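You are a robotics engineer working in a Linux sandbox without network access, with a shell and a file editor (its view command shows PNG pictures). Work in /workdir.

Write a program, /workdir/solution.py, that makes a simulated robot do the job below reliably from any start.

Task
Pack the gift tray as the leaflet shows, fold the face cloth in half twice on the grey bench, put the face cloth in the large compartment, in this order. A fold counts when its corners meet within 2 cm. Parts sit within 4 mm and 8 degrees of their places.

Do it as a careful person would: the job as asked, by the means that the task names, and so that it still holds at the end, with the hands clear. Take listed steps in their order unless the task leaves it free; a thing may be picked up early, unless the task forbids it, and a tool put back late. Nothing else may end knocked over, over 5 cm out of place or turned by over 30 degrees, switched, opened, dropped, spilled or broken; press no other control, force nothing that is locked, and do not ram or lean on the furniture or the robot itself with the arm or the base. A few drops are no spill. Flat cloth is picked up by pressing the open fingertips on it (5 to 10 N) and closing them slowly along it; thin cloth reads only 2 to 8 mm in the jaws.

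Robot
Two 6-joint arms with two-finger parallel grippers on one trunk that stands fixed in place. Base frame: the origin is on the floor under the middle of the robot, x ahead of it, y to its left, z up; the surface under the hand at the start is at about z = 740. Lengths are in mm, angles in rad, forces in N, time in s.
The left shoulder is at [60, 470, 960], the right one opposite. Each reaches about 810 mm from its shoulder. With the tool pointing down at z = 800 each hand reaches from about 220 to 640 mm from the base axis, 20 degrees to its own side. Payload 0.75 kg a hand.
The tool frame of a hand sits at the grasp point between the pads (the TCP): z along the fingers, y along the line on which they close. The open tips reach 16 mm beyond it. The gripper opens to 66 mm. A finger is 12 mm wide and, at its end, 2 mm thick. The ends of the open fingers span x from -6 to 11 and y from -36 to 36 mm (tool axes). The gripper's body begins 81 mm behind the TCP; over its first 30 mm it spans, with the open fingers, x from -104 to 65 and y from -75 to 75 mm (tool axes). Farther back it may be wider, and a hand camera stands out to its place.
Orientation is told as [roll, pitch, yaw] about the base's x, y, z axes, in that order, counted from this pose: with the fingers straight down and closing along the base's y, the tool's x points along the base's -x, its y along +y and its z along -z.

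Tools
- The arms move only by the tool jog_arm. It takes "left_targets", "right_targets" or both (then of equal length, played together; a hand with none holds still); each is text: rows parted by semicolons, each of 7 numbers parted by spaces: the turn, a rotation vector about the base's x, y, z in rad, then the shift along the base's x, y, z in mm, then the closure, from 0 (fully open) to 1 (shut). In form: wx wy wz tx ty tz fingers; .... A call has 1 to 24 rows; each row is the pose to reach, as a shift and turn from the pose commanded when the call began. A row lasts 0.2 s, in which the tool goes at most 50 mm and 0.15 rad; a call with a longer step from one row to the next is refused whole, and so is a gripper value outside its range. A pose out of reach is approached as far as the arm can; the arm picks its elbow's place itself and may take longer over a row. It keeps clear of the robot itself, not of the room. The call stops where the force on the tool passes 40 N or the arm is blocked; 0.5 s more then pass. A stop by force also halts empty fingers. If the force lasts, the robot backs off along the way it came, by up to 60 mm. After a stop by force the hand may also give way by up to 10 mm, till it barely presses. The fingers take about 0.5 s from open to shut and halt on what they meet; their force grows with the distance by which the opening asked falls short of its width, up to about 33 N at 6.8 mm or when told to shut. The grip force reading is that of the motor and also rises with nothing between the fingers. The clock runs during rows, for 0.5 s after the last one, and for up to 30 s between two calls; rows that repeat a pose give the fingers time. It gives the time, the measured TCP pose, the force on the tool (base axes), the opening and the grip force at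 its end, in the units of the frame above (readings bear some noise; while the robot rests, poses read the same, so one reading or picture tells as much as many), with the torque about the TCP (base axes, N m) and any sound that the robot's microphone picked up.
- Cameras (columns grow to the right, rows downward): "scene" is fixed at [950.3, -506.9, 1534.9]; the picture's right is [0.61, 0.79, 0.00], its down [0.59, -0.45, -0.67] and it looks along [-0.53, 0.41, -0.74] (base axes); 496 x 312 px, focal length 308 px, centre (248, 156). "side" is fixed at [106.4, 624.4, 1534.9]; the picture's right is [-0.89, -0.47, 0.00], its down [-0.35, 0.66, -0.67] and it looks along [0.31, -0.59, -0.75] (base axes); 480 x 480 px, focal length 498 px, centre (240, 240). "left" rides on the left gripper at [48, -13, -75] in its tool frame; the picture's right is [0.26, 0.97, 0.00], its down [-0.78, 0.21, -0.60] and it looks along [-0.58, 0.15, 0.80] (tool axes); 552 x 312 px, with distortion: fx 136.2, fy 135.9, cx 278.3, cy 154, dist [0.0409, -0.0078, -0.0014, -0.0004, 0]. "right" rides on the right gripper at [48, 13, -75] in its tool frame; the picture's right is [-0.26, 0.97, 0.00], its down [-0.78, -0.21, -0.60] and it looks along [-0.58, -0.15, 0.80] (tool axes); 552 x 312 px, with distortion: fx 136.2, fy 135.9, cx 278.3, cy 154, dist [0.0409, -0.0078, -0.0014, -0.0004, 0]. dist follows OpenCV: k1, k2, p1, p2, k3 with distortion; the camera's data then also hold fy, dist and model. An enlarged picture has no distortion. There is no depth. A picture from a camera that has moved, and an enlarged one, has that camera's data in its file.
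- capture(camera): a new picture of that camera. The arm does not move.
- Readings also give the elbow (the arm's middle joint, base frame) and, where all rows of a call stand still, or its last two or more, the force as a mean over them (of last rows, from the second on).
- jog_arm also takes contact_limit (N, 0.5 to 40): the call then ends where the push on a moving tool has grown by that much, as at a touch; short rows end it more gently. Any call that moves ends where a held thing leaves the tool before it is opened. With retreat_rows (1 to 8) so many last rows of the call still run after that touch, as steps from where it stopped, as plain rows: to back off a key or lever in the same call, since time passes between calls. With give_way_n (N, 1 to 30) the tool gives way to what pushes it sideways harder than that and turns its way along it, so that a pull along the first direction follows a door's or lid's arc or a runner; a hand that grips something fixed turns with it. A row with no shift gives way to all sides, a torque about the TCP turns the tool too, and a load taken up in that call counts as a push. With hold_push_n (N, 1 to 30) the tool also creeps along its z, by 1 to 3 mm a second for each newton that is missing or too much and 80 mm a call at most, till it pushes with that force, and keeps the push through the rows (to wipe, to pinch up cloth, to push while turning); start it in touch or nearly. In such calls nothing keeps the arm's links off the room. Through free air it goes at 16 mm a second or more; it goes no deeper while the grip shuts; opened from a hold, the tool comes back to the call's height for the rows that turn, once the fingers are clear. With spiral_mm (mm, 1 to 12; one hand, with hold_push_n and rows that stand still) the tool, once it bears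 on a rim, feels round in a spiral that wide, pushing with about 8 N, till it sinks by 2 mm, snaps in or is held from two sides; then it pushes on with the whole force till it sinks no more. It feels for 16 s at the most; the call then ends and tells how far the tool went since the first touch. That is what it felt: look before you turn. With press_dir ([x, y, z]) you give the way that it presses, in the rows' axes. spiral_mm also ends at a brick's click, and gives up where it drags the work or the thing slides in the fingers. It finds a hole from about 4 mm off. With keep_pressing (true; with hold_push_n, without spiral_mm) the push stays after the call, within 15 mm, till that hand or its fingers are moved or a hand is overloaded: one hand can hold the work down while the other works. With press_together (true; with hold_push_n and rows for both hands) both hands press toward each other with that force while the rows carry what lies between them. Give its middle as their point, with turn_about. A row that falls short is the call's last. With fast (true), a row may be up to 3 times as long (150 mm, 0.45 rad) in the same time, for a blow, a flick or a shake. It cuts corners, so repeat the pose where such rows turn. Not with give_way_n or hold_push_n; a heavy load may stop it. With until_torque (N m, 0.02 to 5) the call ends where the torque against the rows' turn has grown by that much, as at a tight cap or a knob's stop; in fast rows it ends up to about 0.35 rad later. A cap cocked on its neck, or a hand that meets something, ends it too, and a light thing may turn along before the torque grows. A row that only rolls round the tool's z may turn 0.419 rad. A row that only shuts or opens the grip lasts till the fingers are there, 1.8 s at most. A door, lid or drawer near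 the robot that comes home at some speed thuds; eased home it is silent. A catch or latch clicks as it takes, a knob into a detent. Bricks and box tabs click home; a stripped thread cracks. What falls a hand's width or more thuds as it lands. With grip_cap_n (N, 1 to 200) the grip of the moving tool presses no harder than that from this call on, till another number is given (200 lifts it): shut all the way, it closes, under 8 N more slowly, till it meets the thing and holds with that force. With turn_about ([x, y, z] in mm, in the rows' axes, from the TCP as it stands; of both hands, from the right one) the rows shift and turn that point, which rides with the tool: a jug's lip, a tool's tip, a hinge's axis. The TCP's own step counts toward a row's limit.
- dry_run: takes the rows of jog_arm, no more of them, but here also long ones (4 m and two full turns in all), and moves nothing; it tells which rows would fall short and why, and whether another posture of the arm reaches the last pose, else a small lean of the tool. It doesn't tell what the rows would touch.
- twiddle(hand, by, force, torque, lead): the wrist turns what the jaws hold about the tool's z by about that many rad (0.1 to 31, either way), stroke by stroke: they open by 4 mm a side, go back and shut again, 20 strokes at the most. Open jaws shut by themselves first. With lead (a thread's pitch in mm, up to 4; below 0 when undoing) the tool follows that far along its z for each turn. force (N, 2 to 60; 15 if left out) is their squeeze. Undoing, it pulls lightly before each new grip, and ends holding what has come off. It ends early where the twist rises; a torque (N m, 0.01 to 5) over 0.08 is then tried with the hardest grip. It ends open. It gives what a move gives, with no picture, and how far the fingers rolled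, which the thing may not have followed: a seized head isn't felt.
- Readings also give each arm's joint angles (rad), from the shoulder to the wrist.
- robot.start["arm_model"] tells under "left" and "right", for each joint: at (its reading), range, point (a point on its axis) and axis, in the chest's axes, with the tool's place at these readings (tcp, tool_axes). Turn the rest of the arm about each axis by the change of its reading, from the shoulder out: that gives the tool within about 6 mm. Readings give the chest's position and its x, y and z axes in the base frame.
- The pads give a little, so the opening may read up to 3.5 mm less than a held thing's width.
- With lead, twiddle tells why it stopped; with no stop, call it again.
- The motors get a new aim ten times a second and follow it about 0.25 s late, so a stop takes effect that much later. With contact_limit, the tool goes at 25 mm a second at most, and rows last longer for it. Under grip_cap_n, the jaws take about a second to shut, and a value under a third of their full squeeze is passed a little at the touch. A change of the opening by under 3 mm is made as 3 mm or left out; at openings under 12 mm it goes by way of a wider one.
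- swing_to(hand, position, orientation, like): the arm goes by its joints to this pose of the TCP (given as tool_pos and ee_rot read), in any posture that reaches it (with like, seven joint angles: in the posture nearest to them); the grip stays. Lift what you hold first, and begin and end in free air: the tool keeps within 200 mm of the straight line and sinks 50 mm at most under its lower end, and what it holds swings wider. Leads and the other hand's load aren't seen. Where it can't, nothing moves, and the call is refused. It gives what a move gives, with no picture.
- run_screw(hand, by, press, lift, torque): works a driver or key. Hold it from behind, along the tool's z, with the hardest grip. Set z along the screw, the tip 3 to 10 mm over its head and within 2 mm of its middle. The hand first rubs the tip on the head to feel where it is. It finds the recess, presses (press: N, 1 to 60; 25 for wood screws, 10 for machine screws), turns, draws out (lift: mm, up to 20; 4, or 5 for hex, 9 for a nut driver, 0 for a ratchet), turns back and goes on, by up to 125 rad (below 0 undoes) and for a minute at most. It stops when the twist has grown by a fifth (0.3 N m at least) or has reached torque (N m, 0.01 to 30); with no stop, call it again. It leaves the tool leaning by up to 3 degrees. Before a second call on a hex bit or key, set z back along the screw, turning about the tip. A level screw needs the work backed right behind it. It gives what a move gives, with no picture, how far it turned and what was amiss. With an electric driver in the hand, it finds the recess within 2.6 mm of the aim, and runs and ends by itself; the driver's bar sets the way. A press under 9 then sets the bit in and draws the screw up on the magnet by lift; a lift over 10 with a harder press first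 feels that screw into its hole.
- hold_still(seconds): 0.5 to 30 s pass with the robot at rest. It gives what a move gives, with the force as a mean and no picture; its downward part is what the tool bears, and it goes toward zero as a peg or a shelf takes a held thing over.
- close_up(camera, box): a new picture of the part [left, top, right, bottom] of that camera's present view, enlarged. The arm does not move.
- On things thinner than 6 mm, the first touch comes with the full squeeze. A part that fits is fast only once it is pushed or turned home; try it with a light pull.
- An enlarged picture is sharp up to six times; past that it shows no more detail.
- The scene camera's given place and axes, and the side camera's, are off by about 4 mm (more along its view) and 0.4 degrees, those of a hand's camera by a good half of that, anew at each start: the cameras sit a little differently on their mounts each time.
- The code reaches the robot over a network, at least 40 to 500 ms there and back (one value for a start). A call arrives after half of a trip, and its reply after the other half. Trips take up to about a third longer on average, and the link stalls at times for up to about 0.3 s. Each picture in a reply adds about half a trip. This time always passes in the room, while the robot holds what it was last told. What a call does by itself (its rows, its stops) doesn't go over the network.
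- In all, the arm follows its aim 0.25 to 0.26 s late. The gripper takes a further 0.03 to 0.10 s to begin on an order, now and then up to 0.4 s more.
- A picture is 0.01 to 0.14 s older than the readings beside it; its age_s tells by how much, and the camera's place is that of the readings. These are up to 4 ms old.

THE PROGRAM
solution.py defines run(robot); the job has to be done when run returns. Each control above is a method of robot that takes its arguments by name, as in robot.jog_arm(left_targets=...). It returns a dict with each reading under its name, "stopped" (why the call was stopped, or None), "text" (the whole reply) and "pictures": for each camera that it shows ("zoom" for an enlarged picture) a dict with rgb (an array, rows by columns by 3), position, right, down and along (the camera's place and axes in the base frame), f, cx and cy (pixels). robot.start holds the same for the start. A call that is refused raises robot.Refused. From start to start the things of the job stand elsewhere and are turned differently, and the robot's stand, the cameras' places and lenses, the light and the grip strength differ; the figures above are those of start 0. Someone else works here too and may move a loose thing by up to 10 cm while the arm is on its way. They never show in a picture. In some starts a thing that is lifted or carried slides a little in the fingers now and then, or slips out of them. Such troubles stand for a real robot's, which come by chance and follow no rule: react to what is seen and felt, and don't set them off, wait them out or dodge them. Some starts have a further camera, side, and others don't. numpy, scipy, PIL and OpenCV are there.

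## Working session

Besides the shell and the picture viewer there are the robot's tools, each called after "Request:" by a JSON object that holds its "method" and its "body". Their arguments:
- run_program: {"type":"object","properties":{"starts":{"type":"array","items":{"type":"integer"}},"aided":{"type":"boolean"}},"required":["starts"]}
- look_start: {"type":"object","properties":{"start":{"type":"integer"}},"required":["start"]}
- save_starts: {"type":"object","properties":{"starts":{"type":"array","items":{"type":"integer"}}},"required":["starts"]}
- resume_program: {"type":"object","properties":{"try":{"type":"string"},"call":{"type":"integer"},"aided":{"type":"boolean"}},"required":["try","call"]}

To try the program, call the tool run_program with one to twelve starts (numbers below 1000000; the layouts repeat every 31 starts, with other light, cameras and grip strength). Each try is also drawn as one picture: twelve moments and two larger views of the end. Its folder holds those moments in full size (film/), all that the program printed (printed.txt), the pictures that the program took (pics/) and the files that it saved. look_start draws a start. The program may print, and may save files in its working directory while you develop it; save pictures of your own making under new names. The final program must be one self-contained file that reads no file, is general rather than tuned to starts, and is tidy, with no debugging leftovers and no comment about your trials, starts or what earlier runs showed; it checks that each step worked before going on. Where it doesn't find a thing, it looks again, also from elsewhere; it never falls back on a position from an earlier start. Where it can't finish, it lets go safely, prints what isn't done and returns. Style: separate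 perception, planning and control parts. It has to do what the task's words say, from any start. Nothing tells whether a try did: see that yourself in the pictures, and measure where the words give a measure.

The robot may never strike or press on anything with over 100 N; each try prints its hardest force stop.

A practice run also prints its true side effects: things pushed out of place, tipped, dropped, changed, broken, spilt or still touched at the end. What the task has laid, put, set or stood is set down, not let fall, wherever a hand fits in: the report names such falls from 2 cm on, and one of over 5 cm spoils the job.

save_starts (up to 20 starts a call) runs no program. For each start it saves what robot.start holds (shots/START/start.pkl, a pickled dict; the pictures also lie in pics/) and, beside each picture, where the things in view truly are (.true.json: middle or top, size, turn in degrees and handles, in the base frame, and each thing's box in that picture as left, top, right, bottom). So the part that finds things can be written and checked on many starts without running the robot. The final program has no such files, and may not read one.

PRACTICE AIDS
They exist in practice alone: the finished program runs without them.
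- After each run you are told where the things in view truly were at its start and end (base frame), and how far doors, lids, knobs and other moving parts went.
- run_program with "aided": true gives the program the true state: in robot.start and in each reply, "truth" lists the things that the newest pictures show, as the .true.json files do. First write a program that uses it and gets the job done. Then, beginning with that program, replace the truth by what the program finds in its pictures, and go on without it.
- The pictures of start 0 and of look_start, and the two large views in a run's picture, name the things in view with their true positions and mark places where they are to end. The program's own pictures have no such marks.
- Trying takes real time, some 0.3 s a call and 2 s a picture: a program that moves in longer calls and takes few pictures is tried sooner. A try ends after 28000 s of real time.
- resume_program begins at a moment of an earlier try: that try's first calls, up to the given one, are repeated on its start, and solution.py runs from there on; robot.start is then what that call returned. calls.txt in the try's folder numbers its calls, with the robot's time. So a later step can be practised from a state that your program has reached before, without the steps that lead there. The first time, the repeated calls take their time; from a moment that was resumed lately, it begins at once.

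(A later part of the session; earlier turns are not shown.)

```bash
cd /workdir; python3 -c "
import json,os,pickle
for s in range(31):
    th={}
    d=pickle.load(open(f'shots/{s}/start.pkl','rb'))
    print('---',s,[ (c,p['rgb'].shape[:2],p['f']) for c,p in d['pictures'].items()], d['pictures']['scene']['position'], d['pictures'].get('side',{}).get('position'), d['chest position'])
    t=json.load(open(f'shots/{s}/pics/000_scene.true.json'))
    for x in t['things']:
        if x['name']=='face cloth': print('  ',x['name'],x['centre'],x['own_corners'],x['top_z'],x['lies_open'])
        else: print('  ',x['name'],x.get('centre',x.get('top')),x['size'],x['yaw'])
"
```

```text
--- 0 [('scene', (312, 496), 308.2), ('right', (312, 552), 136.2), ('left', (312, 552), 136.2), ('side', (480, 480), 498.4)] [ 950.3 -506.9 1534.9] [ 106.4  624.4 1534.9] [0.0, -0.0, 960.2]
   soap dish [383.0, 130.0, 749.0] [102.0, 58.0, 18.0] 165.0
   slatted rack [374.0, 367.0, 751.0] [88.0, 48.0, 23.0] 25.0
   guest soap [594.0, 172.0, 751.0] [66.0, 44.0, 22.0] 94.0
   tea light [515.0, 264.0, 752.0] [38.0, 38.0, 24.0] -93.0
   tea light [345.0, 278.0, 752.0] [38.0, 38.0, 24.0] 81.0
   face cloth [447.0, -53.0, 761.0] [[482.0, 15.0, 743.0], [397.0, -36.0, 743.0], [407.0, -193.0, 743.0], [554.0, -18.0, 744.0]] 797.0 0.35
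   grey bench [682.0, -52.0, 740.0] [1240.0, 790.0] -90.0
   large compartment [527.0, -352.0, 744.0] [212.0, 182.0] -90.0
   gift tray [477.0, -352.0, 754.0] [220.0, 290.0, 28.0] -90.0
--- 1 [('scene', (312, 496), 421.2), ('right', (312, 552), 136.2), ('left', (312, 552), 136.2), ('side', (480, 480), 659.4)] [ -28.9 -546.4 1674.6] [-345.7 -905.6 2251.8] [-0.0, 0.1, 960.0]
   soap dish [349.0, 65.0, 749.0] [102.0, 58.0, 18.0] -109.0
   slatted rack [299.0, 367.0, 751.0] [88.0, 48.0, 23.0] 72.0
   guest soap [381.0, 183.0, 751.0] [66.0, 44.0, 22.0] 92.0
   tea light [555.0, 147.0, 752.0] [38.0, 38.0, 24.0] 179.0
   tea light [391.0, 319.0, 752.0] [38.0, 38.0, 24.0] 161.0
   face cloth [504.0, -153.0, 761.0] [[531.0, -80.0, 746.0], [451.0, -139.0, 743.0], [477.0, -294.0, 743.0], [597.0, -98.0, 745.0]] 798.0 0.35
   grey bench [632.0, -152.0, 740.0] [1240.0, 790.0] -90.0
   large compartment [477.0, -452.0, 744.0] [212.0, 182.0] -90.0
--- 2 [('scene', (312, 496), 428.6), ('right', (312, 552), 136.2), ('left', (312, 552), 136.2), ('side', (480, 480), 659.4)] [  847.4 -1040.7  1561.2] [-418.3  865.8 2116.2] [0.2, -0.2, 960.0]
   soap dish [332.0, 244.0, 749.0] [102.0, 58.0, 18.0] 38.0
   slatted rack [315.0, 426.0, 751.0] [88.0, 48.0, 23.0] 102.0
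   guest soap [497.0, 172.0, 751.0] [66.0, 44.0, 22.0] -167.0
   tea light [480.0, 304.0, 752.0] [38.0, 38.0, 24.0] 33.0
   tea light [517.0, 377.0, 752.0] [38.0, 38.0, 24.0] 45.0
   face cloth [439.0, -68.0, 761.0] [[454.0, 7.0, 746.0], [382.0, -65.0, 743.0], [433.0, -209.0, 743.0], [532.0, -2.0, 744.0]] 798.0 0.34
   grey bench [632.0, -52.0, 740.0] [1240.0, 790.0] -90.0
   large compartment [477.0, -352.0, 744.0] [212.0, 182.0] -90.0
   gift tray [427.0, -352.0, 754.0] [220.0, 290.0, 28.0] -90.0
--- 3 [('scene', (312, 496), 382.1), ('right', (312, 552), 136.2), ('left', (312, 552), 136.2), ('side', (480, 480), 423.7)] [  36.2 -337.7 1674.2] [1011.1 -358.  1525.4] [-0.0, 0.0, 959.8]
   soap dish [610.0, 412.0, 749.0] [102.0, 58.0, 18.0] 108.0
   slatted rack [307.0, 568.0, 751.0] [88.0, 48.0, 23.0] 120.0
   guest soap [357.0, 379.0, 751.0] [66.0, 44.0, 22.0] 60.0
   tea light [526.0, 274.0, 752.0] [38.0, 38.0, 24.0] 15.0
   tea light [358.0, 228.0, 752.0] [38.0, 38.0, 24.0] -143.0
   face cloth [471.0, 20.0, 760.0] [[496.0, 93.0, 747.0], [416.0, 32.0, 743.0], [442.0, -121.0, 743.0], [564.0, 77.0, 745.0]] 797.0 0.34
   grey bench [632.0, 48.0, 740.0] [1240.0, 790.0] -90.0
   large compartment [477.0, -252.0, 744.0] [212.0, 182.0] -90.0
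   gift tray [427.0, -252.0, 754.0] [220.0, 290.0, 28.0] -90.0
--- 4 [('scene', (312, 496), 299.2), ('right', (312, 552), 136.2), ('left', (312, 552), 136.2), ('side', (480, 480), 648.4)] [ 387.4 -707.3 1542.3] [ 816.6  868.8 1809.7] [0.1, -0.1, 959.9]
   soap dish [391.0, 278.0, 749.0] [102.0, 58.0, 18.0] -69.0
   slatted rack [366.0, 428.0, 751.0] [88.0, 48.0, 23.0] 73.0
   guest soap [474.0, 166.0, 751.0] [66.0, 44.0, 22.0] -1.0
   tea light [379.0, 128.0, 752.0] [38.0, 38.0, 24.0] -151.0
   tea light [475.0, 435.0, 752.0] [38.0, 38.0, 24.0] -123.0
   face cloth [416.0, -56.0, 762.0] [[454.0, 12.0, 744.0], [368.0, -36.0, 743.0], [375.0, -193.0, 743.0], [519.0, -22.0, 744.0]] 798.0 0.33
   grey bench [632.0, -52.0, 740.0] [1240.0, 790.0] -90.0
   large compartment [477.0, -352.0, 744.0] [212.0, 182.0] -90.0
   gift tray [427.0, -352.0, 754.0] [220.0, 290.0, 28.0] -90.0
   gift leaflet [737.0, 68.0, 873.0] [420.0, 193.0, 265.0] -73.0
--- 5 [('scene', (312, 496), 305.3), ('right', (312, 552), 136.2), ('left', (312, 552), 136.2), ('side', (480, 480), 436.5)] [ 344.7 -765.3 1448.8] [ 778.5  564.4 1485.8] [-0.1, -0.1, 960.0]
   soap dish [408.0, 93.0, 749.0] [102.0, 58.0, 18.0] 11.0
   slatted rack [353.0, 273.0, 751.0] [88.0, 48.0, 23.0] 177.0
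   guest soap [544.0, 110.0, 751.0] [66.0, 44.0, 22.0] -179.0
   tea light [293.0, 75.0, 752.0] [38.0, 38.0, 24.0] -124.0
   tea light [478.0, 345.0, 752.0] [38.0, 38.0, 24.0] 126.0
   face cloth [427.0, -80.0, 761.0] [[446.0, -6.0, 745.0], [372.0, -73.0, 743.0], [415.0, -223.0, 743.0], [520.0, -17.0, 744.0]] 798.0 0.35
   grey bench [632.0, -52.0, 740.0] [1240.0, 790.0] -90.0
   large compartment [477.0, -352.0, 744.0] [212.0, 182.0] -90.0
   gift tray [427.0, -352.0, 754.0] [220.0, 290.0, 28.0] -90.0
--- 6 [('scene', (312, 496), 295.6), ('right', (312, 552), 136.2), ('left', (312, 552), 136.2), ('side', (480, 480), 540.0)] [1002.5 -339.1 1629.7] [-157.6  463.5 1901.3] [0.1, -0.1, 959.8]
   soap dish [443.0, 152.0, 749.0] [102.0, 58.0, 18.0] -110.0
   slatted rack [340.0, 263.0, 751.0] [88.0, 48.0, 23.0] -92.0
   guest soap [519.0, 276.0, 751.0] [66.0, 44.0, 22.0] -11.0
   tea light [498.0, 359.0, 752.0] [38.0, 38.0, 24.0] 132.0
   tea light [503.0, 432.0, 752.0] [38.0, 38.0, 24.0] 67.0
   face cloth [460.0, -46.0, 762.0] [[503.0, 3.0, 743.0], [407.0, -23.0, 743.0], [407.0, -186.0, 743.0], [539.0, -3.0, 743.0]] 802.0 0.33
   grey bench [682.0, -52.0, 740.0] [1240.0, 790.0] -90.0
   large compartment [527.0, -352.0, 744.0] [212.0, 182.0] -90.0
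   gift tray [477.0, -352.0, 754.0] [220.0, 290.0, 28.0] -90.0
--- 7 [('scene', (312, 496), 406.6), ('right', (312, 552), 136.2), ('left', (312, 552), 136.2), ('side', (480, 480), 444.1)] [ -40.2 -335.8 1688.4] [ 885.2 -500.3 1512.9] [-0.0, -0.1, 960.1]
   soap dish [301.0, 182.0, 749.0] [102.0, 58.0, 18.0] -129.0
   slatted rack [510.0, 252.0, 751.0] [88.0, 48.0, 23.0] -116.0
   guest soap [309.0, 349.0, 751.0] [66.0, 44.0, 22.0] 35.0
   tea light [376.0, 482.0, 752.0] [38.0, 38.0, 24.0] 18.0
   tea light [411.0, 281.0, 752.0] [38.0, 38.0, 24.0] -50.0
   face cloth [445.0, 32.0, 761.0] [[448.0, 115.0, 746.0], [391.0, 28.0, 743.0], [464.0, -109.0, 743.0], [519.0, 110.0, 745.0]] 798.0 0.34
   grey bench [632.0, -2.0, 740.0] [1240.0, 790.0] -90.0
   large compartment [477.0, -302.0, 744.0] [212.0, 182.0] -90.0
   gift tray [427.0, -302.0, 754.0] [220.0, 290.0, 28.0] -90.0
--- 8 [('scene', (312, 496), 428.6), ('right', (312, 552), 136.2), ('left', (312, 552), 136.2), ('side', (480, 480), 612.5)] [-212.6  342.  1476.6] [ 184.  -842.8 1427.5] [0.0, -0.0, 960.1]
   soap dish [316.0, -28.0, 749.0] [102.0, 58.0, 18.0] 107.0
   slatted rack [354.0, 198.0, 751.0] [88.0, 48.0, 23.0] 121.0
   guest soap [535.0, 95.0, 751.0] [66.0, 44.0, 22.0] 73.0
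   tea light [620.0, 286.0, 752.0] [38.0, 38.0, 24.0] -39.0
   tea light [402.0, 27.0, 752.0] [38.0, 38.0, 24.0] 39.0
   face cloth [431.0, -125.0, 762.0] [[456.0, -53.0, 747.0], [377.0, -116.0, 743.0], [407.0, -265.0, 743.0], [523.0, -68.0, 744.0]] 800.0 0.33
   grey bench [632.0, -102.0, 740.0] [1240.0, 790.0] -90.0
   large compartment [477.0, -402.0, 744.0] [212.0, 182.0] -90.0
   gift tray [427.0, -402.0, 754.0] [220.0, 290.0, 28.0] -90.0
   gift leaflet [756.0, -146.0, 873.0] [420.0, 193.0, 265.0] -81.0
--- 9 [('scene', (312, 496), 300.6), ('right', (312, 552), 136.2), ('left', (312, 552), 136.2), ('side', (480, 480), 659.4)] [ 212.   596.6 1600.7] [  28.9 1071.3 2151.7] [0.1, -0.2, 960.1]
   soap dish [407.0, 22.0, 749.0] [102.0, 58.0, 18.0] -84.0
   slatted rack [389.0, 317.0, 751.0] [88.0, 48.0, 23.0] -159.0
   guest soap [448.0, 138.0, 751.0] [66.0, 44.0, 22.0] 48.0
   tea light [479.0, 419.0, 752.0] [38.0, 38.0, 24.0] -105.0
   tea light [522.0, 243.0, 752.0] [38.0, 38.0, 24.0] 82.0
   face cloth [490.0, -44.0, 761.0] [[516.0, 13.0, 743.0], [415.0, -31.0, 743.0], [496.0, -185.0, 743.0], [597.0, 5.0, 744.0]] 797.0 0.37
   grey bench [682.0, -52.0, 740.0] [1240.0, 790.0] -90.0
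   large compartment [527.0, -352.0, 744.0] [212.0, 182.0] -90.0
   gift tray [477.0, -352.0, 754.0] [220.0, 290.0, 28.0] -90.0
--- 10 [('scene', (312, 496), 418.8), ('right', (312, 552), 136.2), ('left', (312, 552), 136.2), ('side', (480, 480), 440.0)] [ 380.3  997.8 1739.1] [ 743.2 -665.7 1515.7] [-0.1, -0.0, 959.9]
   soap dish [321.0, 80.0, 749.0] [102.0, 58.0, 18.0] -39.0
   slatted rack [342.0, 378.0, 751.0] [88.0, 48.0, 23.0] 63.0
   guest soap [438.0, 294.0, 751.0] [66.0, 44.0, 22.0] -176.0
   tea light [539.0, 431.0, 752.0] [38.0, 38.0, 24.0] 85.0
   tea light [344.0, 278.0, 752.0] [38.0, 38.0, 24.0] 116.0
   face cloth [441.0, -60.0, 762.0] [[445.0, 18.0, 748.0], [388.0, -65.0, 743.0], [463.0, -201.0, 743.0], [512.0, 20.0, 744.0]] 798.0 0.33
   grey bench [632.0, -52.0, 740.0] [1240.0, 790.0] -90.0
   large compartment [477.0, -352.0, 744.0] [212.0, 182.0] -90.0
   gift tray [427.0, -352.0, 754.0] [220.0, 290.0, 28.0] -90.0
--- 11 [('scene', (312, 496), 286.2), ('right', (312, 552), 136.2), ('left', (312, 552), 136.2), ('side', (480, 480), 507.4)] [ 296.6  582.9 1624.4] [ 163.3 -676.6 1473.8] [0.1, 0.2, 959.9]
   soap dish [661.0, 160.0, 749.0] [102.0, 58.0, 18.0] 180.0
   slatted rack [433.0, 351.0, 751.0] [88.0, 48.0, 23.0] -54.0
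   guest soap [534.0, 427.0, 751.0] [66.0, 44.0, 22.0] 79.0
   tea light [524.0, 232.0, 752.0] [38.0, 38.0, 24.0] 161.0
   tea light [543.0, 169.0, 752.0] [38.0, 38.0, 24.0] -166.0
   face cloth [566.0, -45.0, 762.0] [[570.0, 34.0, 743.0], [516.0, -53.0, 743.0], [584.0, -185.0, 743.0], [647.0, 34.0, 745.0]] 799.0 0.33
   grey bench [682.0, -52.0, 740.0] [1240.0, 790.0] -90.0
   large compartment [527.0, -352.0, 744.0] [212.0, 182.0] -90.0
   gift tray [477.0, -352.0, 754.0] [220.0, 290.0, 28.0] -90.0
--- 12 [('scene', (312, 496), 405.5), ('right', (312, 552), 136.2), ('left', (312, 552), 136.2), ('side', (480, 480), 470.6)] [ 222.   676.2 1905.2] [ 982.7 -409.9 1635.9] [-0.0, 0.1, 960.0]
   soap dish [387.0, 22.0, 749.0] [102.0, 58.0, 18.0] -8.0
   slatted rack [424.0, 271.0, 751.0] [88.0, 48.0, 23.0] -164.0
   guest soap [395.0, 113.0, 751.0] [66.0, 44.0, 22.0] 79.0
   tea light [575.0, 26.0, 752.0] [38.0, 38.0, 24.0] 81.0
   tea light [581.0, 264.0, 752.0] [38.0, 38.0, 24.0] 93.0
   face cloth [522.0, -113.0, 762.0] [[543.0, -42.0, 748.0], [466.0, -111.0, 743.0], [516.0, -254.0, 743.0], [605.0, -50.0, 746.0]] 799.0 0.33
   grey bench [682.0, -152.0, 740.0] [1240.0, 790.0] -90.0
   large compartment [527.0, -452.0, 744.0] [212.0, 182.0] -90.0
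   gift tray [477.0, -452.0, 754.0] [220.0, 290.0, 28.0] -90.0
--- 13 [('scene', (312, 496), 350.5), ('right', (312, 552), 136.2), ('left', (312, 552), 136.2), ('side', (480, 480), 659.4)] [ 835.1  548.8 1479. ] [ -76.   707.8 1880.8] [0.1, -0.1, 960.0]
   soap dish [351.0, 146.0, 749.0] [102.0, 58.0, 18.0] -165.0
   slatted rack [507.0, 177.0, 751.0] [88.0, 48.0, 23.0] 100.0
   guest soap [541.0, 319.0, 751.0] [66.0, 44.0, 22.0] -126.0
   tea light [429.0, 360.0, 752.0] [38.0, 38.0, 24.0] -122.0
   tea light [338.0, -3.0, 752.0] [38.0, 38.0, 24.0] 3.0
   face cloth [408.0, -130.0, 760.0] [[426.0, -57.0, 749.0], [350.0, -125.0, 743.0], [396.0, -271.0, 743.0], [487.0, -63.0, 745.0]] 798.0 0.34
   grey bench [632.0, -102.0, 740.0] [1240.0, 790.0] -90.0
   large compartment [477.0, -402.0, 744.0] [212.0, 182.0] -90.0
   gift leaflet [701.0, -41.0, 873.0] [420.0, 193.0, 265.0] -97.0
   gift tray [427.0, -402.0, 754.0] [220.0, 290.0, 28.0] -90.0
--- 14 [('scene', (312, 496), 428.6), ('right', (312, 552), 136.2), ('left', (312, 552), 136.2), ('side', (480, 480), 659.4)] [-659.5  842.  1907.8] [  179.2 -1690.1  2200.7] [0.1, -0.1, 960.0]
   soap dish [422.0, 76.0, 749.0] [102.0, 58.0, 18.0] -70.0
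   slatted rack [348.0, 407.0, 751.0] [88.0, 48.0, 23.0] -141.0
   guest soap [583.0, 315.0, 751.0] [66.0, 44.0, 22.0] 39.0
   tea light [414.0, 229.0, 752.0] [38.0, 38.0, 24.0] -108.0
   tea light [451.0, 541.0, 752.0] [38.0, 38.0, 24.0] 50.0
   face cloth [582.0, 5.0, 763.0] [[588.0, 81.0, 746.0], [537.0, -3.0, 743.0], [613.0, -132.0, 743.0], [651.0, 85.0, 744.0]] 801.0 0.31
   grey bench [682.0, -2.0, 740.0] [1240.0, 790.0] -90.0
   large compartment [527.0, -302.0, 744.0] [212.0, 182.0] -90.0
   gift tray [477.0, -302.0, 754.0] [220.0, 290.0, 28.0] -90.0
--- 15 [('scene', (312, 496), 284.0), ('right', (312, 552), 136.2), ('left', (312, 552), 136.2), ('side', (480, 480), 659.4)] [ 403.6 -754.2 1484. ] [  388.9 -1404.6  1864.1] [0.1, -0.1, 959.8]
   soap dish [567.0, 146.0, 749.0] [102.0, 58.0, 18.0] -96.0
   slatted rack [327.0, 319.0, 751.0] [88.0, 48.0, 23.0] -70.0
   guest soap [325.0, 197.0, 751.0] [66.0, 44.0, 22.0] -11.0
   tea light [464.0, 209.0, 752.0] [38.0, 38.0, 24.0] 17.0
   tea light [520.0, 443.0, 752.0] [38.0, 38.0, 24.0] 109.0
   face cloth [430.0, -28.0, 762.0] [[435.0, 53.0, 749.0], [376.0, -32.0, 743.0], [452.0, -169.0, 743.0], [499.0, 48.0, 745.0]] 798.0 0.33
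   grey bench [632.0, -52.0, 740.0] [1240.0, 790.0] -90.0
   large compartment [477.0, -352.0, 744.0] [212.0, 182.0] -90.0
   gift tray [427.0, -352.0, 754.0] [220.0, 290.0, 28.0] -90.0
--- 16 [('scene', (312, 496), 282.2), ('right', (312, 552), 136.2), ('left', (312, 552), 136.2), ('side', (480, 480), 659.4)] [ 379.2  679.2 1586.8] [ 349.7 1205.  2120.7] [-0.2, -0.1, 960.0]
   soap dish [515.0, 110.0, 749.0] [102.0, 58.0, 18.0] -140.0
   slatted rack [444.0, 419.0, 751.0] [88.0, 48.0, 23.0] -107.0
   guest soap [424.0, 260.0, 751.0] [66.0, 44.0, 22.0] -41.0
   tea light [318.0, 69.0, 752.0] [38.0, 38.0, 24.0] -60.0
   tea light [341.0, 145.0, 752.0] [38.0, 38.0, 24.0] 164.0
   face cloth [519.0, -56.0, 761.0] [[530.0, 21.0, 747.0], [461.0, -53.0, 743.0], [518.0, -198.0, 743.0], [595.0, 15.0, 744.0]] 798.0 0.35
   grey bench [632.0, -52.0, 740.0] [1240.0, 790.0] -90.0
   large compartment [477.0, -352.0, 744.0] [212.0, 182.0] -90.0
   gift tray [427.0, -352.0, 754.0] [220.0, 290.0, 28.0] -90.0
--- 17 [('scene', (312, 496), 428.6), ('right', (312, 552), 136.2), ('left', (312, 552), 136.2), ('side', (480, 480), 659.4)] [  61.5 -798.5 1360.3] [  -8.9 1001.1 1565.9] [-0.1, -0.1, 960.2]
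   soap dish [379.0, 116.0, 749.0] [102.0, 58.0, 18.0] -85.0
   slatted rack [579.0, 144.0, 751.0] [88.0, 48.0, 23.0] -46.0
   guest soap [327.0, 271.0, 751.0] [66.0, 44.0, 22.0] -138.0
   tea light [536.0, 360.0, 752.0] [38.0, 38.0, 24.0] 98.0
   tea light [508.0, 261.0, 752.0] [38.0, 38.0, 24.0] 3.0
   face cloth [512.0, -18.0, 760.0] [[496.0, 57.0, 743.0], [458.0, -31.0, 743.0], [549.0, -155.0, 743.0], [570.0, 74.0, 743.0]] 798.0 0.33
   grey bench [682.0, -52.0, 740.0] [1240.0, 790.0] -90.0
   large compartment [527.0, -352.0, 744.0] [212.0, 182.0] -90.0
   gift tray [477.0, -352.0, 754.0] [220.0, 290.0, 28.0] -90.0
--- 18 [('scene', (312, 496), 277.6), ('right', (312, 552), 136.2), ('left', (312, 552), 136.2), ('side', (480, 480), 659.4)] [ 380.3  659.5 1570.7] [ -586.7 -1074.6  1858.2] [0.0, 0.1, 960.1]
   soap dish [323.0, 127.0, 749.0] [102.0, 58.0, 18.0] -18.0
   slatted rack [437.0, 370.0, 751.0] [88.0, 48.0, 23.0] -61.0
   guest soap [455.0, 173.0, 751.0] [66.0, 44.0, 22.0] -90.0
   tea light [292.0, 402.0, 752.0] [38.0, 38.0, 24.0] -151.0
   tea light [441.0, 271.0, 752.0] [38.0, 38.0, 24.0] 175.0
   face cloth [419.0, -99.0, 760.0] [[464.0, -39.0, 743.0], [363.0, -73.0, 743.0], [353.0, -234.0, 743.0], [523.0, -68.0, 743.0]] 797.0 0.37
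   grey bench [632.0, -102.0, 740.0] [1240.0, 790.0] -90.0
   large compartment [477.0, -402.0, 744.0] [212.0, 182.0] -90.0
--- 19 [('scene', (312, 496), 428.6), ('right', (312, 552), 136.2), ('left', (312, 552), 136.2), ('side', (480, 480), 595.9)] [-488.  -682.8 2184.6] [ 249.3  748.  1879.8] [0.0, 0.1, 960.0]
   soap dish [316.0, 34.0, 749.0] [102.0, 58.0, 18.0] -151.0
   slatted rack [325.0, 321.0, 751.0] [88.0, 48.0, 23.0] -46.0
   guest soap [489.0, 91.0, 751.0] [66.0, 44.0, 22.0] -90.0
   tea light [367.0, 130.0, 752.0] [38.0, 38.0, 24.0] -31.0
   tea light [471.0, 227.0, 752.0] [38.0, 38.0, 24.0] -129.0
   face cloth [503.0, -129.0, 761.0] [[527.0, -54.0, 744.0], [449.0, -121.0, 743.0], [481.0, -269.0, 743.0], [602.0, -74.0, 745.0]] 798.0 0.34
   grey bench [632.0, -102.0, 740.0] [1240.0, 790.0] -90.0
   large compartment [477.0, -402.0, 744.0] [212.0, 182.0] -90.0
   gift tray [427.0, -402.0, 754.0] [220.0, 290.0, 28.0] -90.0
--- 20 [('scene', (312, 496), 355.3), ('right', (312, 552), 136.2), ('left', (312, 552), 136.2), ('side', (480, 480), 659.4)] [ 185.1 -820.6 1413.3] [ 800.  1024.4 1598. ] [-0.1, 0.1, 960.0]
   soap dish [435.0, 368.0, 749.0] [102.0, 58.0, 18.0] -65.0
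   slatted rack [316.0, 386.0, 751.0] [88.0, 48.0, 23.0] 32.0
   guest soap [438.0, 120.0, 751.0] [66.0, 44.0, 22.0] -105.0
   tea light [308.0, 168.0, 752.0] [38.0, 38.0, 24.0] 154.0
   tea light [447.0, 236.0, 752.0] [38.0, 38.0, 24.0] 174.0
   face cloth [401.0, -76.0, 761.0] [[419.0, -1.0, 747.0], [347.0, -74.0, 743.0], [394.0, -218.0, 743.0], [488.0, -10.0, 745.0]] 799.0 0.33
   grey bench [632.0, -102.0, 740.0] [1240.0, 790.0] -90.0
   large compartment [477.0, -402.0, 744.0] [212.0, 182.0] -90.0
--- 21 [('scene', (312, 496), 413.2), ('right', (312, 552), 136.2), ('left', (312, 552), 136.2), ('side', (480, 480), 557.2)] [  58.3  889.2 1393.9] [ 846.4 1155.3 1565.2] [0.3, 0.0, 960.0]
   soap dish [291.0, 317.0, 749.0] [102.0, 58.0, 18.0] 97.0
   slatted rack [424.0, 365.0, 751.0] [88.0, 48.0, 23.0] -14.0
   guest soap [508.0, 270.0, 751.0] [66.0, 44.0, 22.0] -166.0
   tea light [290.0, 114.0, 752.0] [38.0, 38.0, 24.0] -175.0
   tea light [362.0, 540.0, 752.0] [38.0, 38.0, 24.0] 62.0
   face cloth [446.0, 37.0, 762.0] [[481.0, 110.0, 743.0], [399.0, 52.0, 743.0], [407.0, -98.0, 743.0], [548.0, 76.0, 745.0]] 799.0 0.32
   grey bench [632.0, -2.0, 740.0] [1240.0, 790.0] -90.0
   large compartment [477.0, -302.0, 744.0] [212.0, 182.0] -90.0
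   gift tray [427.0, -302.0, 754.0] [220.0, 290.0, 28.0] -90.0
--- 22 [('scene', (312, 496), 300.2), ('right', (312, 552), 136.2), ('left', (312, 552), 136.2), ('side', (480, 480), 659.4)] [ 396.7  595.  1612.6] [-1.6000e+00  8.9290e+02  2.2703e+03] [0.2, 0.0, 959.9]
   soap dish [571.0, 346.0, 749.0] [102.0, 58.0, 18.0] -11.0
   slatted rack [412.0, 249.0, 751.0] [88.0, 48.0, 23.0] -47.0
   guest soap [560.0, 172.0, 751.0] [66.0, 44.0, 22.0] -84.0
   tea light [282.0, 209.0, 752.0] [38.0, 38.0, 24.0] 53.0
   tea light [315.0, 94.0, 752.0] [38.0, 38.0, 24.0] 150.0
   face cloth [431.0, -80.0, 761.0] [[456.0, -9.0, 748.0], [376.0, -70.0, 743.0], [413.0, -221.0, 743.0], [528.0, -25.0, 744.0]] 798.0 0.34
   grey bench [632.0, -102.0, 740.0] [1240.0, 790.0] -90.0
   large compartment [477.0, -402.0, 744.0] [212.0, 182.0] -90.0
   gift tray [427.0, -402.0, 754.0] [220.0, 290.0, 28.0] -90.0
--- 23 [('scene', (312, 496), 343.8), ('right', (312, 552), 136.2), ('left', (312, 552), 136.2), ('side', (480, 480), 659.4)] [ 995.4 -393.2 1586.1] [-102.8 1270.3 1811.1] [0.1, 0.1, 959.9]
   soap dish [409.0, 30.0, 749.0] [102.0, 58.0, 18.0] 7.0
   slatted rack [327.0, 191.0, 751.0] [88.0, 48.0, 23.0] 144.0
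   guest soap [489.0, 143.0, 751.0] [66.0, 44.0, 22.0] -27.0
   tea light [368.0, -106.0, 752.0] [38.0, 38.0, 24.0] 163.0
   tea light [435.0, 334.0, 752.0] [38.0, 38.0, 24.0] 76.0
   face cloth [507.0, -135.0, 760.0] [[511.0, -58.0, 745.0], [449.0, -135.0, 743.0], [502.0, -277.0, 743.0], [593.0, -59.0, 744.0]] 798.0 0.35
   grey bench [632.0, -152.0, 740.0] [1240.0, 790.0] -90.0
   large compartment [477.0, -452.0, 744.0] [212.0, 182.0] -90.0
   gift tray [427.0, -452.0, 754.0] [220.0, 290.0, 28.0] -90.0
   gift leaflet [705.0, -50.0, 873.0] [420.0, 193.0, 265.0] -90.0
--- 24 [('scene', (312, 496), 350.3), ('right', (312, 552), 136.2), ('left', (312, 552), 136.2), ('side', (480, 480), 539.4)] [ 423.9  735.3 1430.9] [-329.4 -784.  1629.7] [-0.0, -0.0, 959.9]
   soap dish [332.0, 270.0, 749.0] [102.0, 58.0, 18.0] -180.0
   slatted rack [511.0, 99.0, 751.0] [88.0, 48.0, 23.0] -20.0
   guest soap [307.0, 91.0, 751.0] [66.0, 44.0, 22.0] 99.0
   tea light [328.0, 181.0, 752.0] [38.0, 38.0, 24.0] -75.0
   tea light [505.0, 355.0, 752.0] [38.0, 38.0, 24.0] -115.0
   face cloth [469.0, -65.0, 763.0] [[468.0, 13.0, 744.0], [421.0, -78.0, 743.0], [516.0, -197.0, 743.0], [531.0, 23.0, 744.0]] 800.0 0.32
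   grey bench [632.0, -52.0, 740.0] [1240.0, 790.0] -90.0
   large compartment [477.0, -352.0, 744.0] [212.0, 182.0] -90.0
   gift tray [427.0, -352.0, 754.0] [220.0, 290.0, 28.0] -90.0
--- 25 [('scene', (312, 496), 329.0), ('right', (312, 552), 136.2), ('left', (312, 552), 136.2), ('side', (480, 480), 659.4)] [ 330.8 -659.4 1513. ] [-147.1 -938.5 2161. ] [0.1, -0.0, 959.9]
   soap dish [311.0, 480.0, 749.0] [102.0, 58.0, 18.0] -169.0
   slatted rack [440.0, 468.0, 751.0] [88.0, 48.0, 23.0] -159.0
   guest soap [295.0, 333.0, 751.0] [66.0, 44.0, 22.0] 45.0
   tea light [329.0, 180.0, 752.0] [38.0, 38.0, 24.0] 113.0
   tea light [525.0, 267.0, 752.0] [38.0, 38.0, 24.0] 110.0
   face cloth [406.0, 72.0, 762.0] [[447.0, 137.0, 744.0], [359.0, 91.0, 743.0], [370.0, -66.0, 743.0], [507.0, 110.0, 744.0]] 799.0 0.33
   grey bench [632.0, 48.0, 740.0] [1240.0, 790.0] -90.0
   large compartment [477.0, -252.0, 744.0] [212.0, 182.0] -90.0
   gift tray [427.0, -252.0, 754.0] [220.0, 290.0, 28.0] -90.0
--- 26 [('scene', (312, 496), 356.2), ('right', (312, 552), 136.2), ('left', (312, 552), 136.2), ('side', (480, 480), 654.2)] [ 913.3 -267.1 1679.5] [ -47.3 -781.1 1864.1] [-0.0, 0.2, 960.0]
   soap dish [535.0, 165.0, 749.0] [102.0, 58.0, 18.0] 137.0
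   slatted rack [426.0, 453.0, 751.0] [88.0, 48.0, 23.0] 89.0
   guest soap [383.0, 191.0, 751.0] [66.0, 44.0, 22.0] 51.0
   tea light [456.0, 271.0, 752.0] [38.0, 38.0, 24.0] -164.0
   tea light [420.0, 341.0, 752.0] [38.0, 38.0, 24.0] 137.0
   face cloth [546.0, -63.0, 760.0] [[571.0, 9.0, 745.0], [491.0, -48.0, 743.0], [515.0, -203.0, 743.0], [636.0, -7.0, 743.0]] 797.0 0.34
   grey bench [632.0, -52.0, 740.0] [1240.0, 790.0] -90.0
   large compartment [477.0, -352.0, 744.0] [212.0, 182.0] -90.0
   gift tray [427.0, -352.0, 754.0] [220.0, 290.0, 28.0] -90.0
--- 27 [('scene', (312, 496), 322.6), ('right', (312, 552), 136.2), ('left', (312, 552), 136.2), ('side', (480, 480), 473.4)] [ 412.1 -886.6 1370. ] [ 860.7  321.8 1676.9] [-0.1, -0.0, 960.0]
   soap dish [413.0, 120.0, 749.0] [102.0, 58.0, 18.0] 68.0
   slatted rack [420.0, 350.0, 751.0] [88.0, 48.0, 23.0] 131.0
   guest soap [547.0, 195.0, 751.0] [66.0, 44.0, 22.0] -79.0
   tea light [348.0, 220.0, 752.0] [38.0, 38.0, 24.0] 133.0
   tea light [649.0, 284.0, 752.0] [38.0, 38.0, 24.0] -42.0
   face cloth [559.0, -83.0, 762.0] [[569.0, -2.0, 746.0], [509.0, -86.0, 743.0], [570.0, -224.0, 743.0], [649.0, -17.0, 744.0]] 799.0 0.33
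   grey bench [682.0, -102.0, 740.0] [1240.0, 790.0] -90.0
   large compartment [527.0, -402.0, 744.0] [212.0, 182.0] -90.0
   gift tray [477.0, -402.0, 754.0] [220.0, 290.0, 28.0] -90.0
--- 28 [('scene', (312, 496), 300.8), ('right', (312, 552), 136.2), ('left', (312, 552), 136.2), ('side', (480, 480), 659.4)] [ 429.4 -766.3 1484.1] [  418.5 -1488.7  1747.8] [0.1, 0.0, 959.8]
   soap dish [350.0, 416.0, 749.0] [102.0, 58.0, 18.0] -36.0
   slatted rack [595.0, 252.0, 751.0] [88.0, 48.0, 23.0] 94.0
   guest soap [621.0, 146.0, 751.0] [66.0, 44.0, 22.0] 174.0
   tea light [572.0, 433.0, 752.0] [38.0, 38.0, 24.0] 105.0
   tea light [495.0, 340.0, 752.0] [38.0, 38.0, 24.0] -143.0
   face cloth [459.0, -34.0, 762.0] [[485.0, 39.0, 745.0], [405.0, -25.0, 743.0], [437.0, -174.0, 743.0], [555.0, 20.0, 744.0]] 799.0 0.33
   grey bench [682.0, -52.0, 740.0] [1240.0, 790.0] -90.0
   large compartment [527.0, -352.0, 744.0] [212.0, 182.0] -90.0
   gift tray [477.0, -352.0, 754.0] [220.0, 290.0, 28.0] -90.0
--- 29 [('scene', (312, 496), 283.7), ('right', (312, 552), 136.2), ('left', (312, 552), 136.2), ('side', (480, 480), 659.4)] [ 642.7 -723.  1556.2] [  58.4 -719.9 1990.1] [-0.2, 0.1, 960.1]
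   soap dish [429.0, 263.0, 749.0] [102.0, 58.0, 18.0] -88.0
   slatted rack [488.0, 420.0, 751.0] [88.0, 48.0, 23.0] 103.0
   guest soap [501.0, 71.0, 751.0] [66.0, 44.0, 22.0] 35.0
   tea light [310.0, 187.0, 752.0] [38.0, 38.0, 24.0] 70.0
   tea light [532.0, 263.0, 752.0] [38.0, 38.0, 24.0] -94.0
   face cloth [491.0, -111.0, 761.0] [[506.0, -35.0, 747.0], [435.0, -110.0, 743.0], [487.0, -253.0, 743.0], [569.0, -44.0, 746.0]] 798.0 0.34
   grey bench [632.0, -102.0, 740.0] [1240.0, 790.0] -90.0
   large compartment [477.0, -402.0, 744.0] [212.0, 182.0] -90.0
   gift tray [427.0, -402.0, 754.0] [220.0, 290.0, 28.0] -90.0
   gift leaflet [720.0, -220.0, 873.0] [420.0, 193.0, 265.0] -85.0
--- 30 [('scene', (312, 496), 417.1), ('right', (312, 552), 136.2), ('left', (312, 552), 136.2), ('side', (480, 480), 415.0)] [ 961.9   88.2 1685. ] [  38.4 -502.4 1663.6] [-0.0, 0.1, 960.1]
   soap dish [367.0, 389.0, 749.0] [102.0, 58.0, 18.0] -85.0
   slatted rack [408.0, 211.0, 751.0] [88.0, 48.0, 23.0] 93.0
   guest soap [325.0, 74.0, 751.0] [66.0, 44.0, 22.0] 112.0
   tea light [513.0, 113.0, 752.0] [38.0, 38.0, 24.0] -150.0
   tea light [562.0, 316.0, 752.0] [38.0, 38.0, 24.0] -9.0
   face cloth [537.0, -23.0, 762.0] [[566.0, 43.0, 745.0], [483.0, -14.0, 743.0], [516.0, -162.0, 743.0], [630.0, 30.0, 744.0]] 799.0 0.33
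   grey bench [682.0, -52.0, 740.0] [1240.0, 790.0] -90.0
   large compartment [527.0, -352.0, 744.0] [212.0, 182.0] -90.0
   gift tray [477.0, -352.0, 754.0] [220.0, 290.0, 28.0] -90.0
```

```bash
cd /workdir; mkdir -p tmp; python3 -c "
from PIL import Image
for k in range(2):
    W=Image.new('RGB',(496*4,312*4))
    for i in range(16):
        s=k*16+i
        if s>30: break
        W.paste(Image.open(f'shots/{s}/pics/000_scene.png').resize((496,312)),((i%4)*496,(i//4)*312))
    W.save(f'tmp/scenes{k}.png')
"
```

```text
(no output)
```

View /workdir/tmp/scenes0.png

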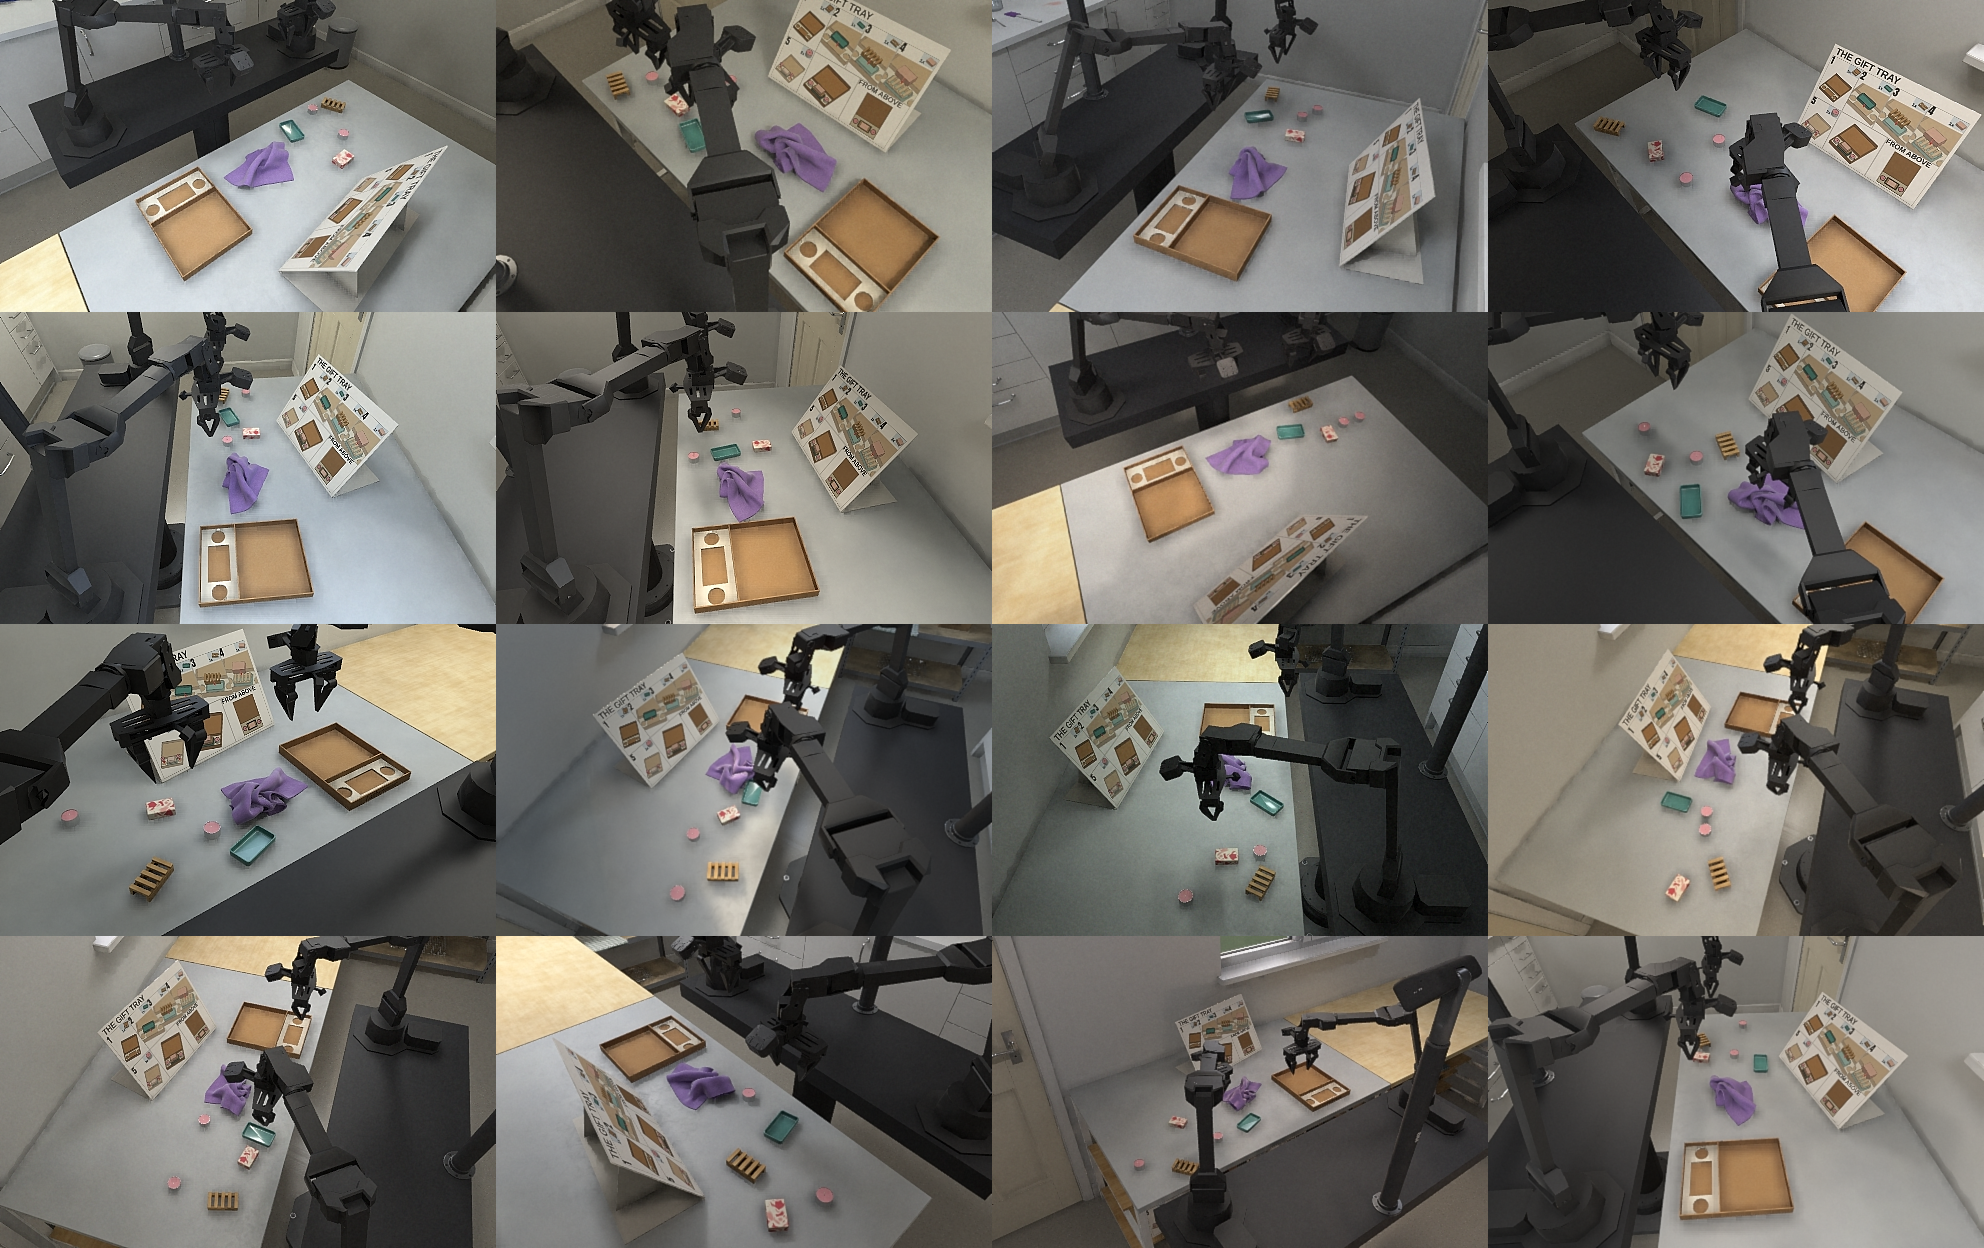

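View /workdir/tmp/scenes1.png

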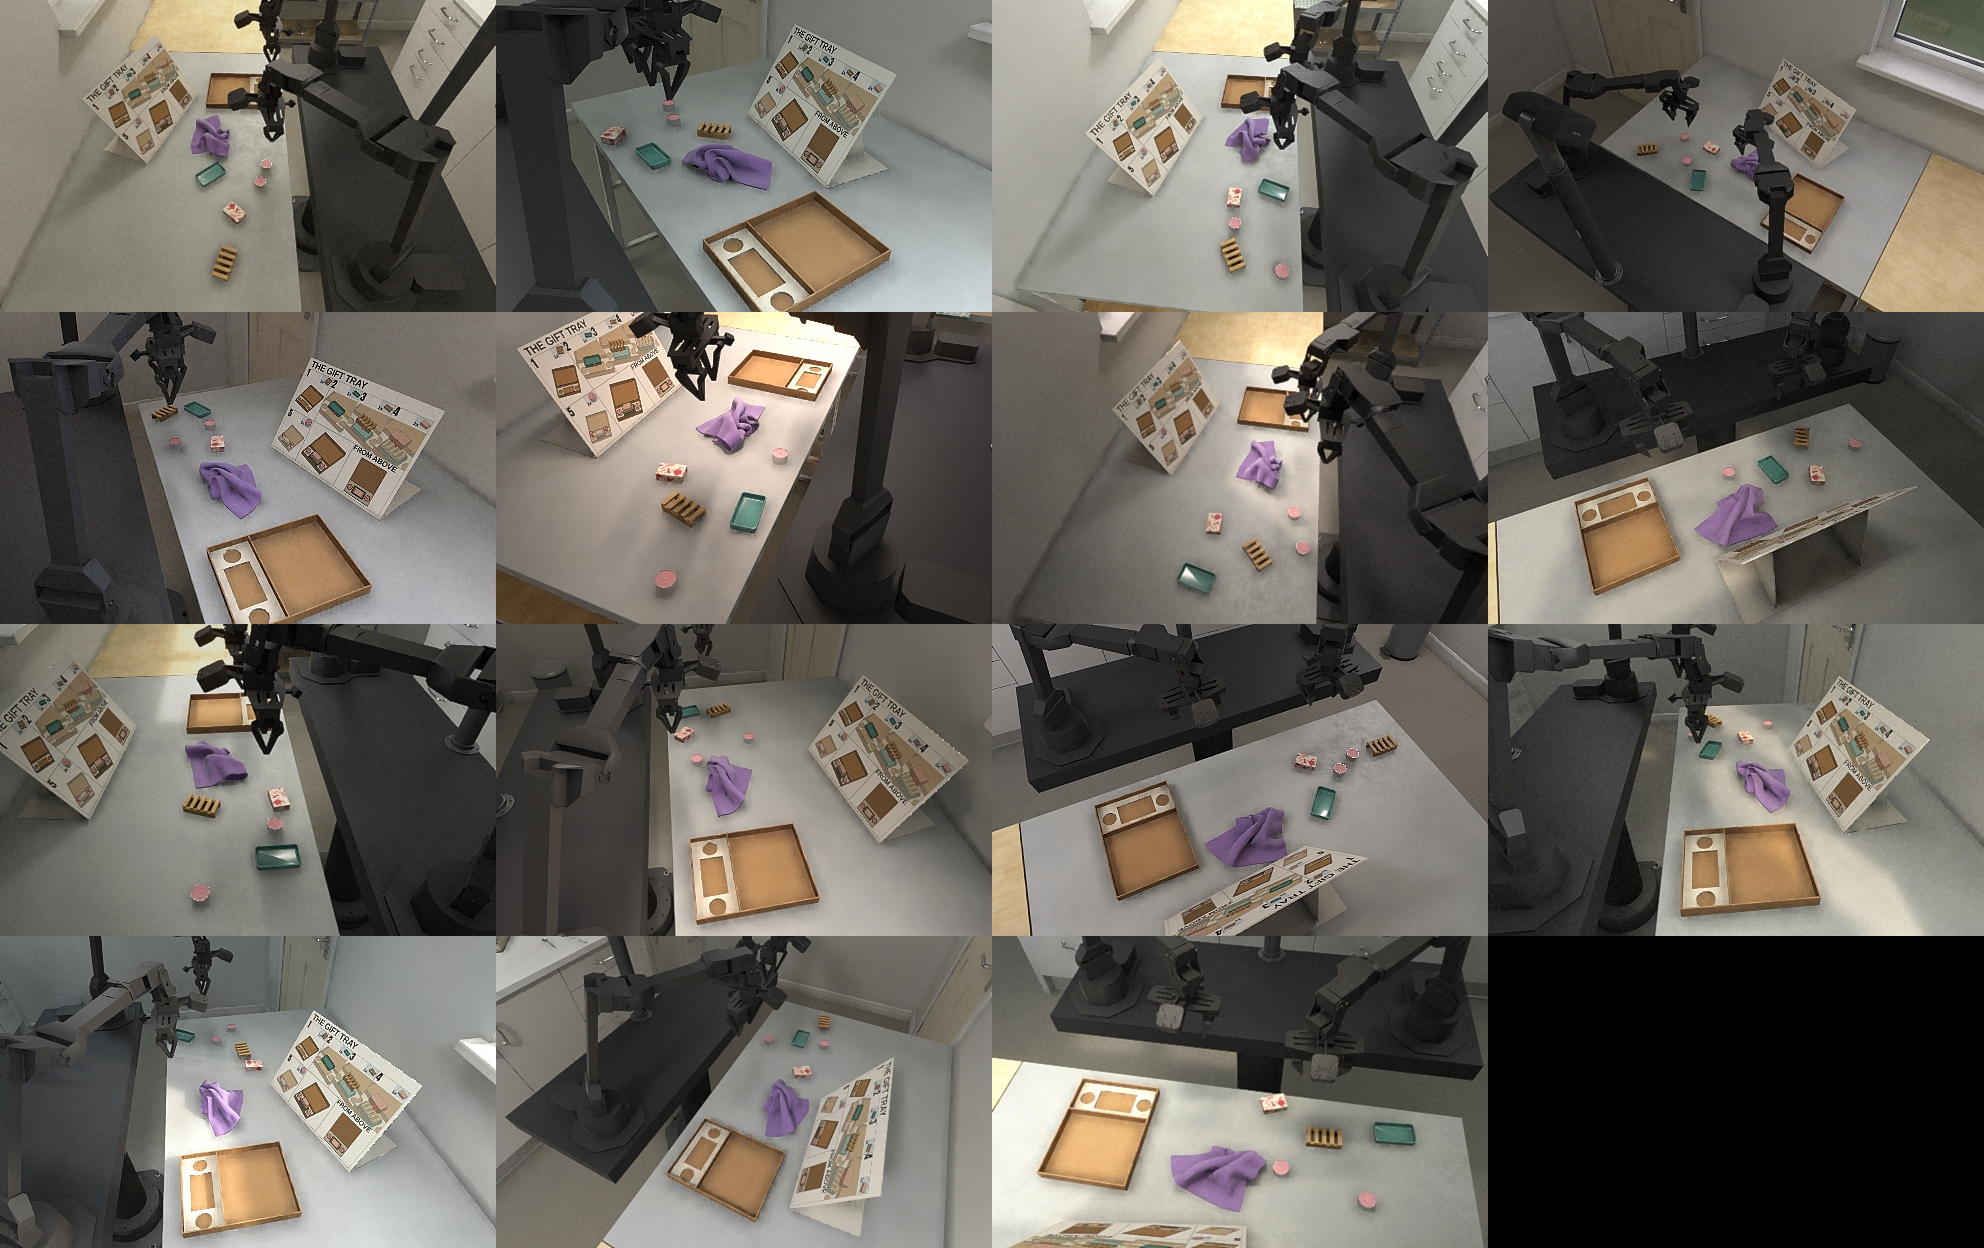

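```bash
cd /workdir; cat > solution.py <<'EOF'
import numpy as np, json
from PIL import Image
def run(robot):
    def cu(cam, box, name):
        r = robot.close_up(camera=cam, box=box)
        p = r['pictures']
        print(name, list(p.keys()), r['text'][:600])
        z = p['zoom']
        print({k:(v.shape if k=='rgb' else v) for k,v in z.items()})
        Image.fromarray(z['rgb']).save(name+'.png')
    cu('scene',[305,35,475,215],'leaf')
    cu('scene',[315,45,400,120],'leaf1')
    cu('scene',[370,70,470,150],'leaf2')
    cu('scene',[305,100,390,180],'leaf3')
    cu('scene',[370,130,455,210],'leaf4')
    cu('scene',[95,85,255,195],'parts')
    cu('scene',[0,0,496,312],'full')
    cu('right',[0,0,552,312],'fullr')
    cu('right',[176,50,376,250],'midr')
    print(robot.start.keys())
    print(dir(robot))
EOF
```

```text
(no output)
```

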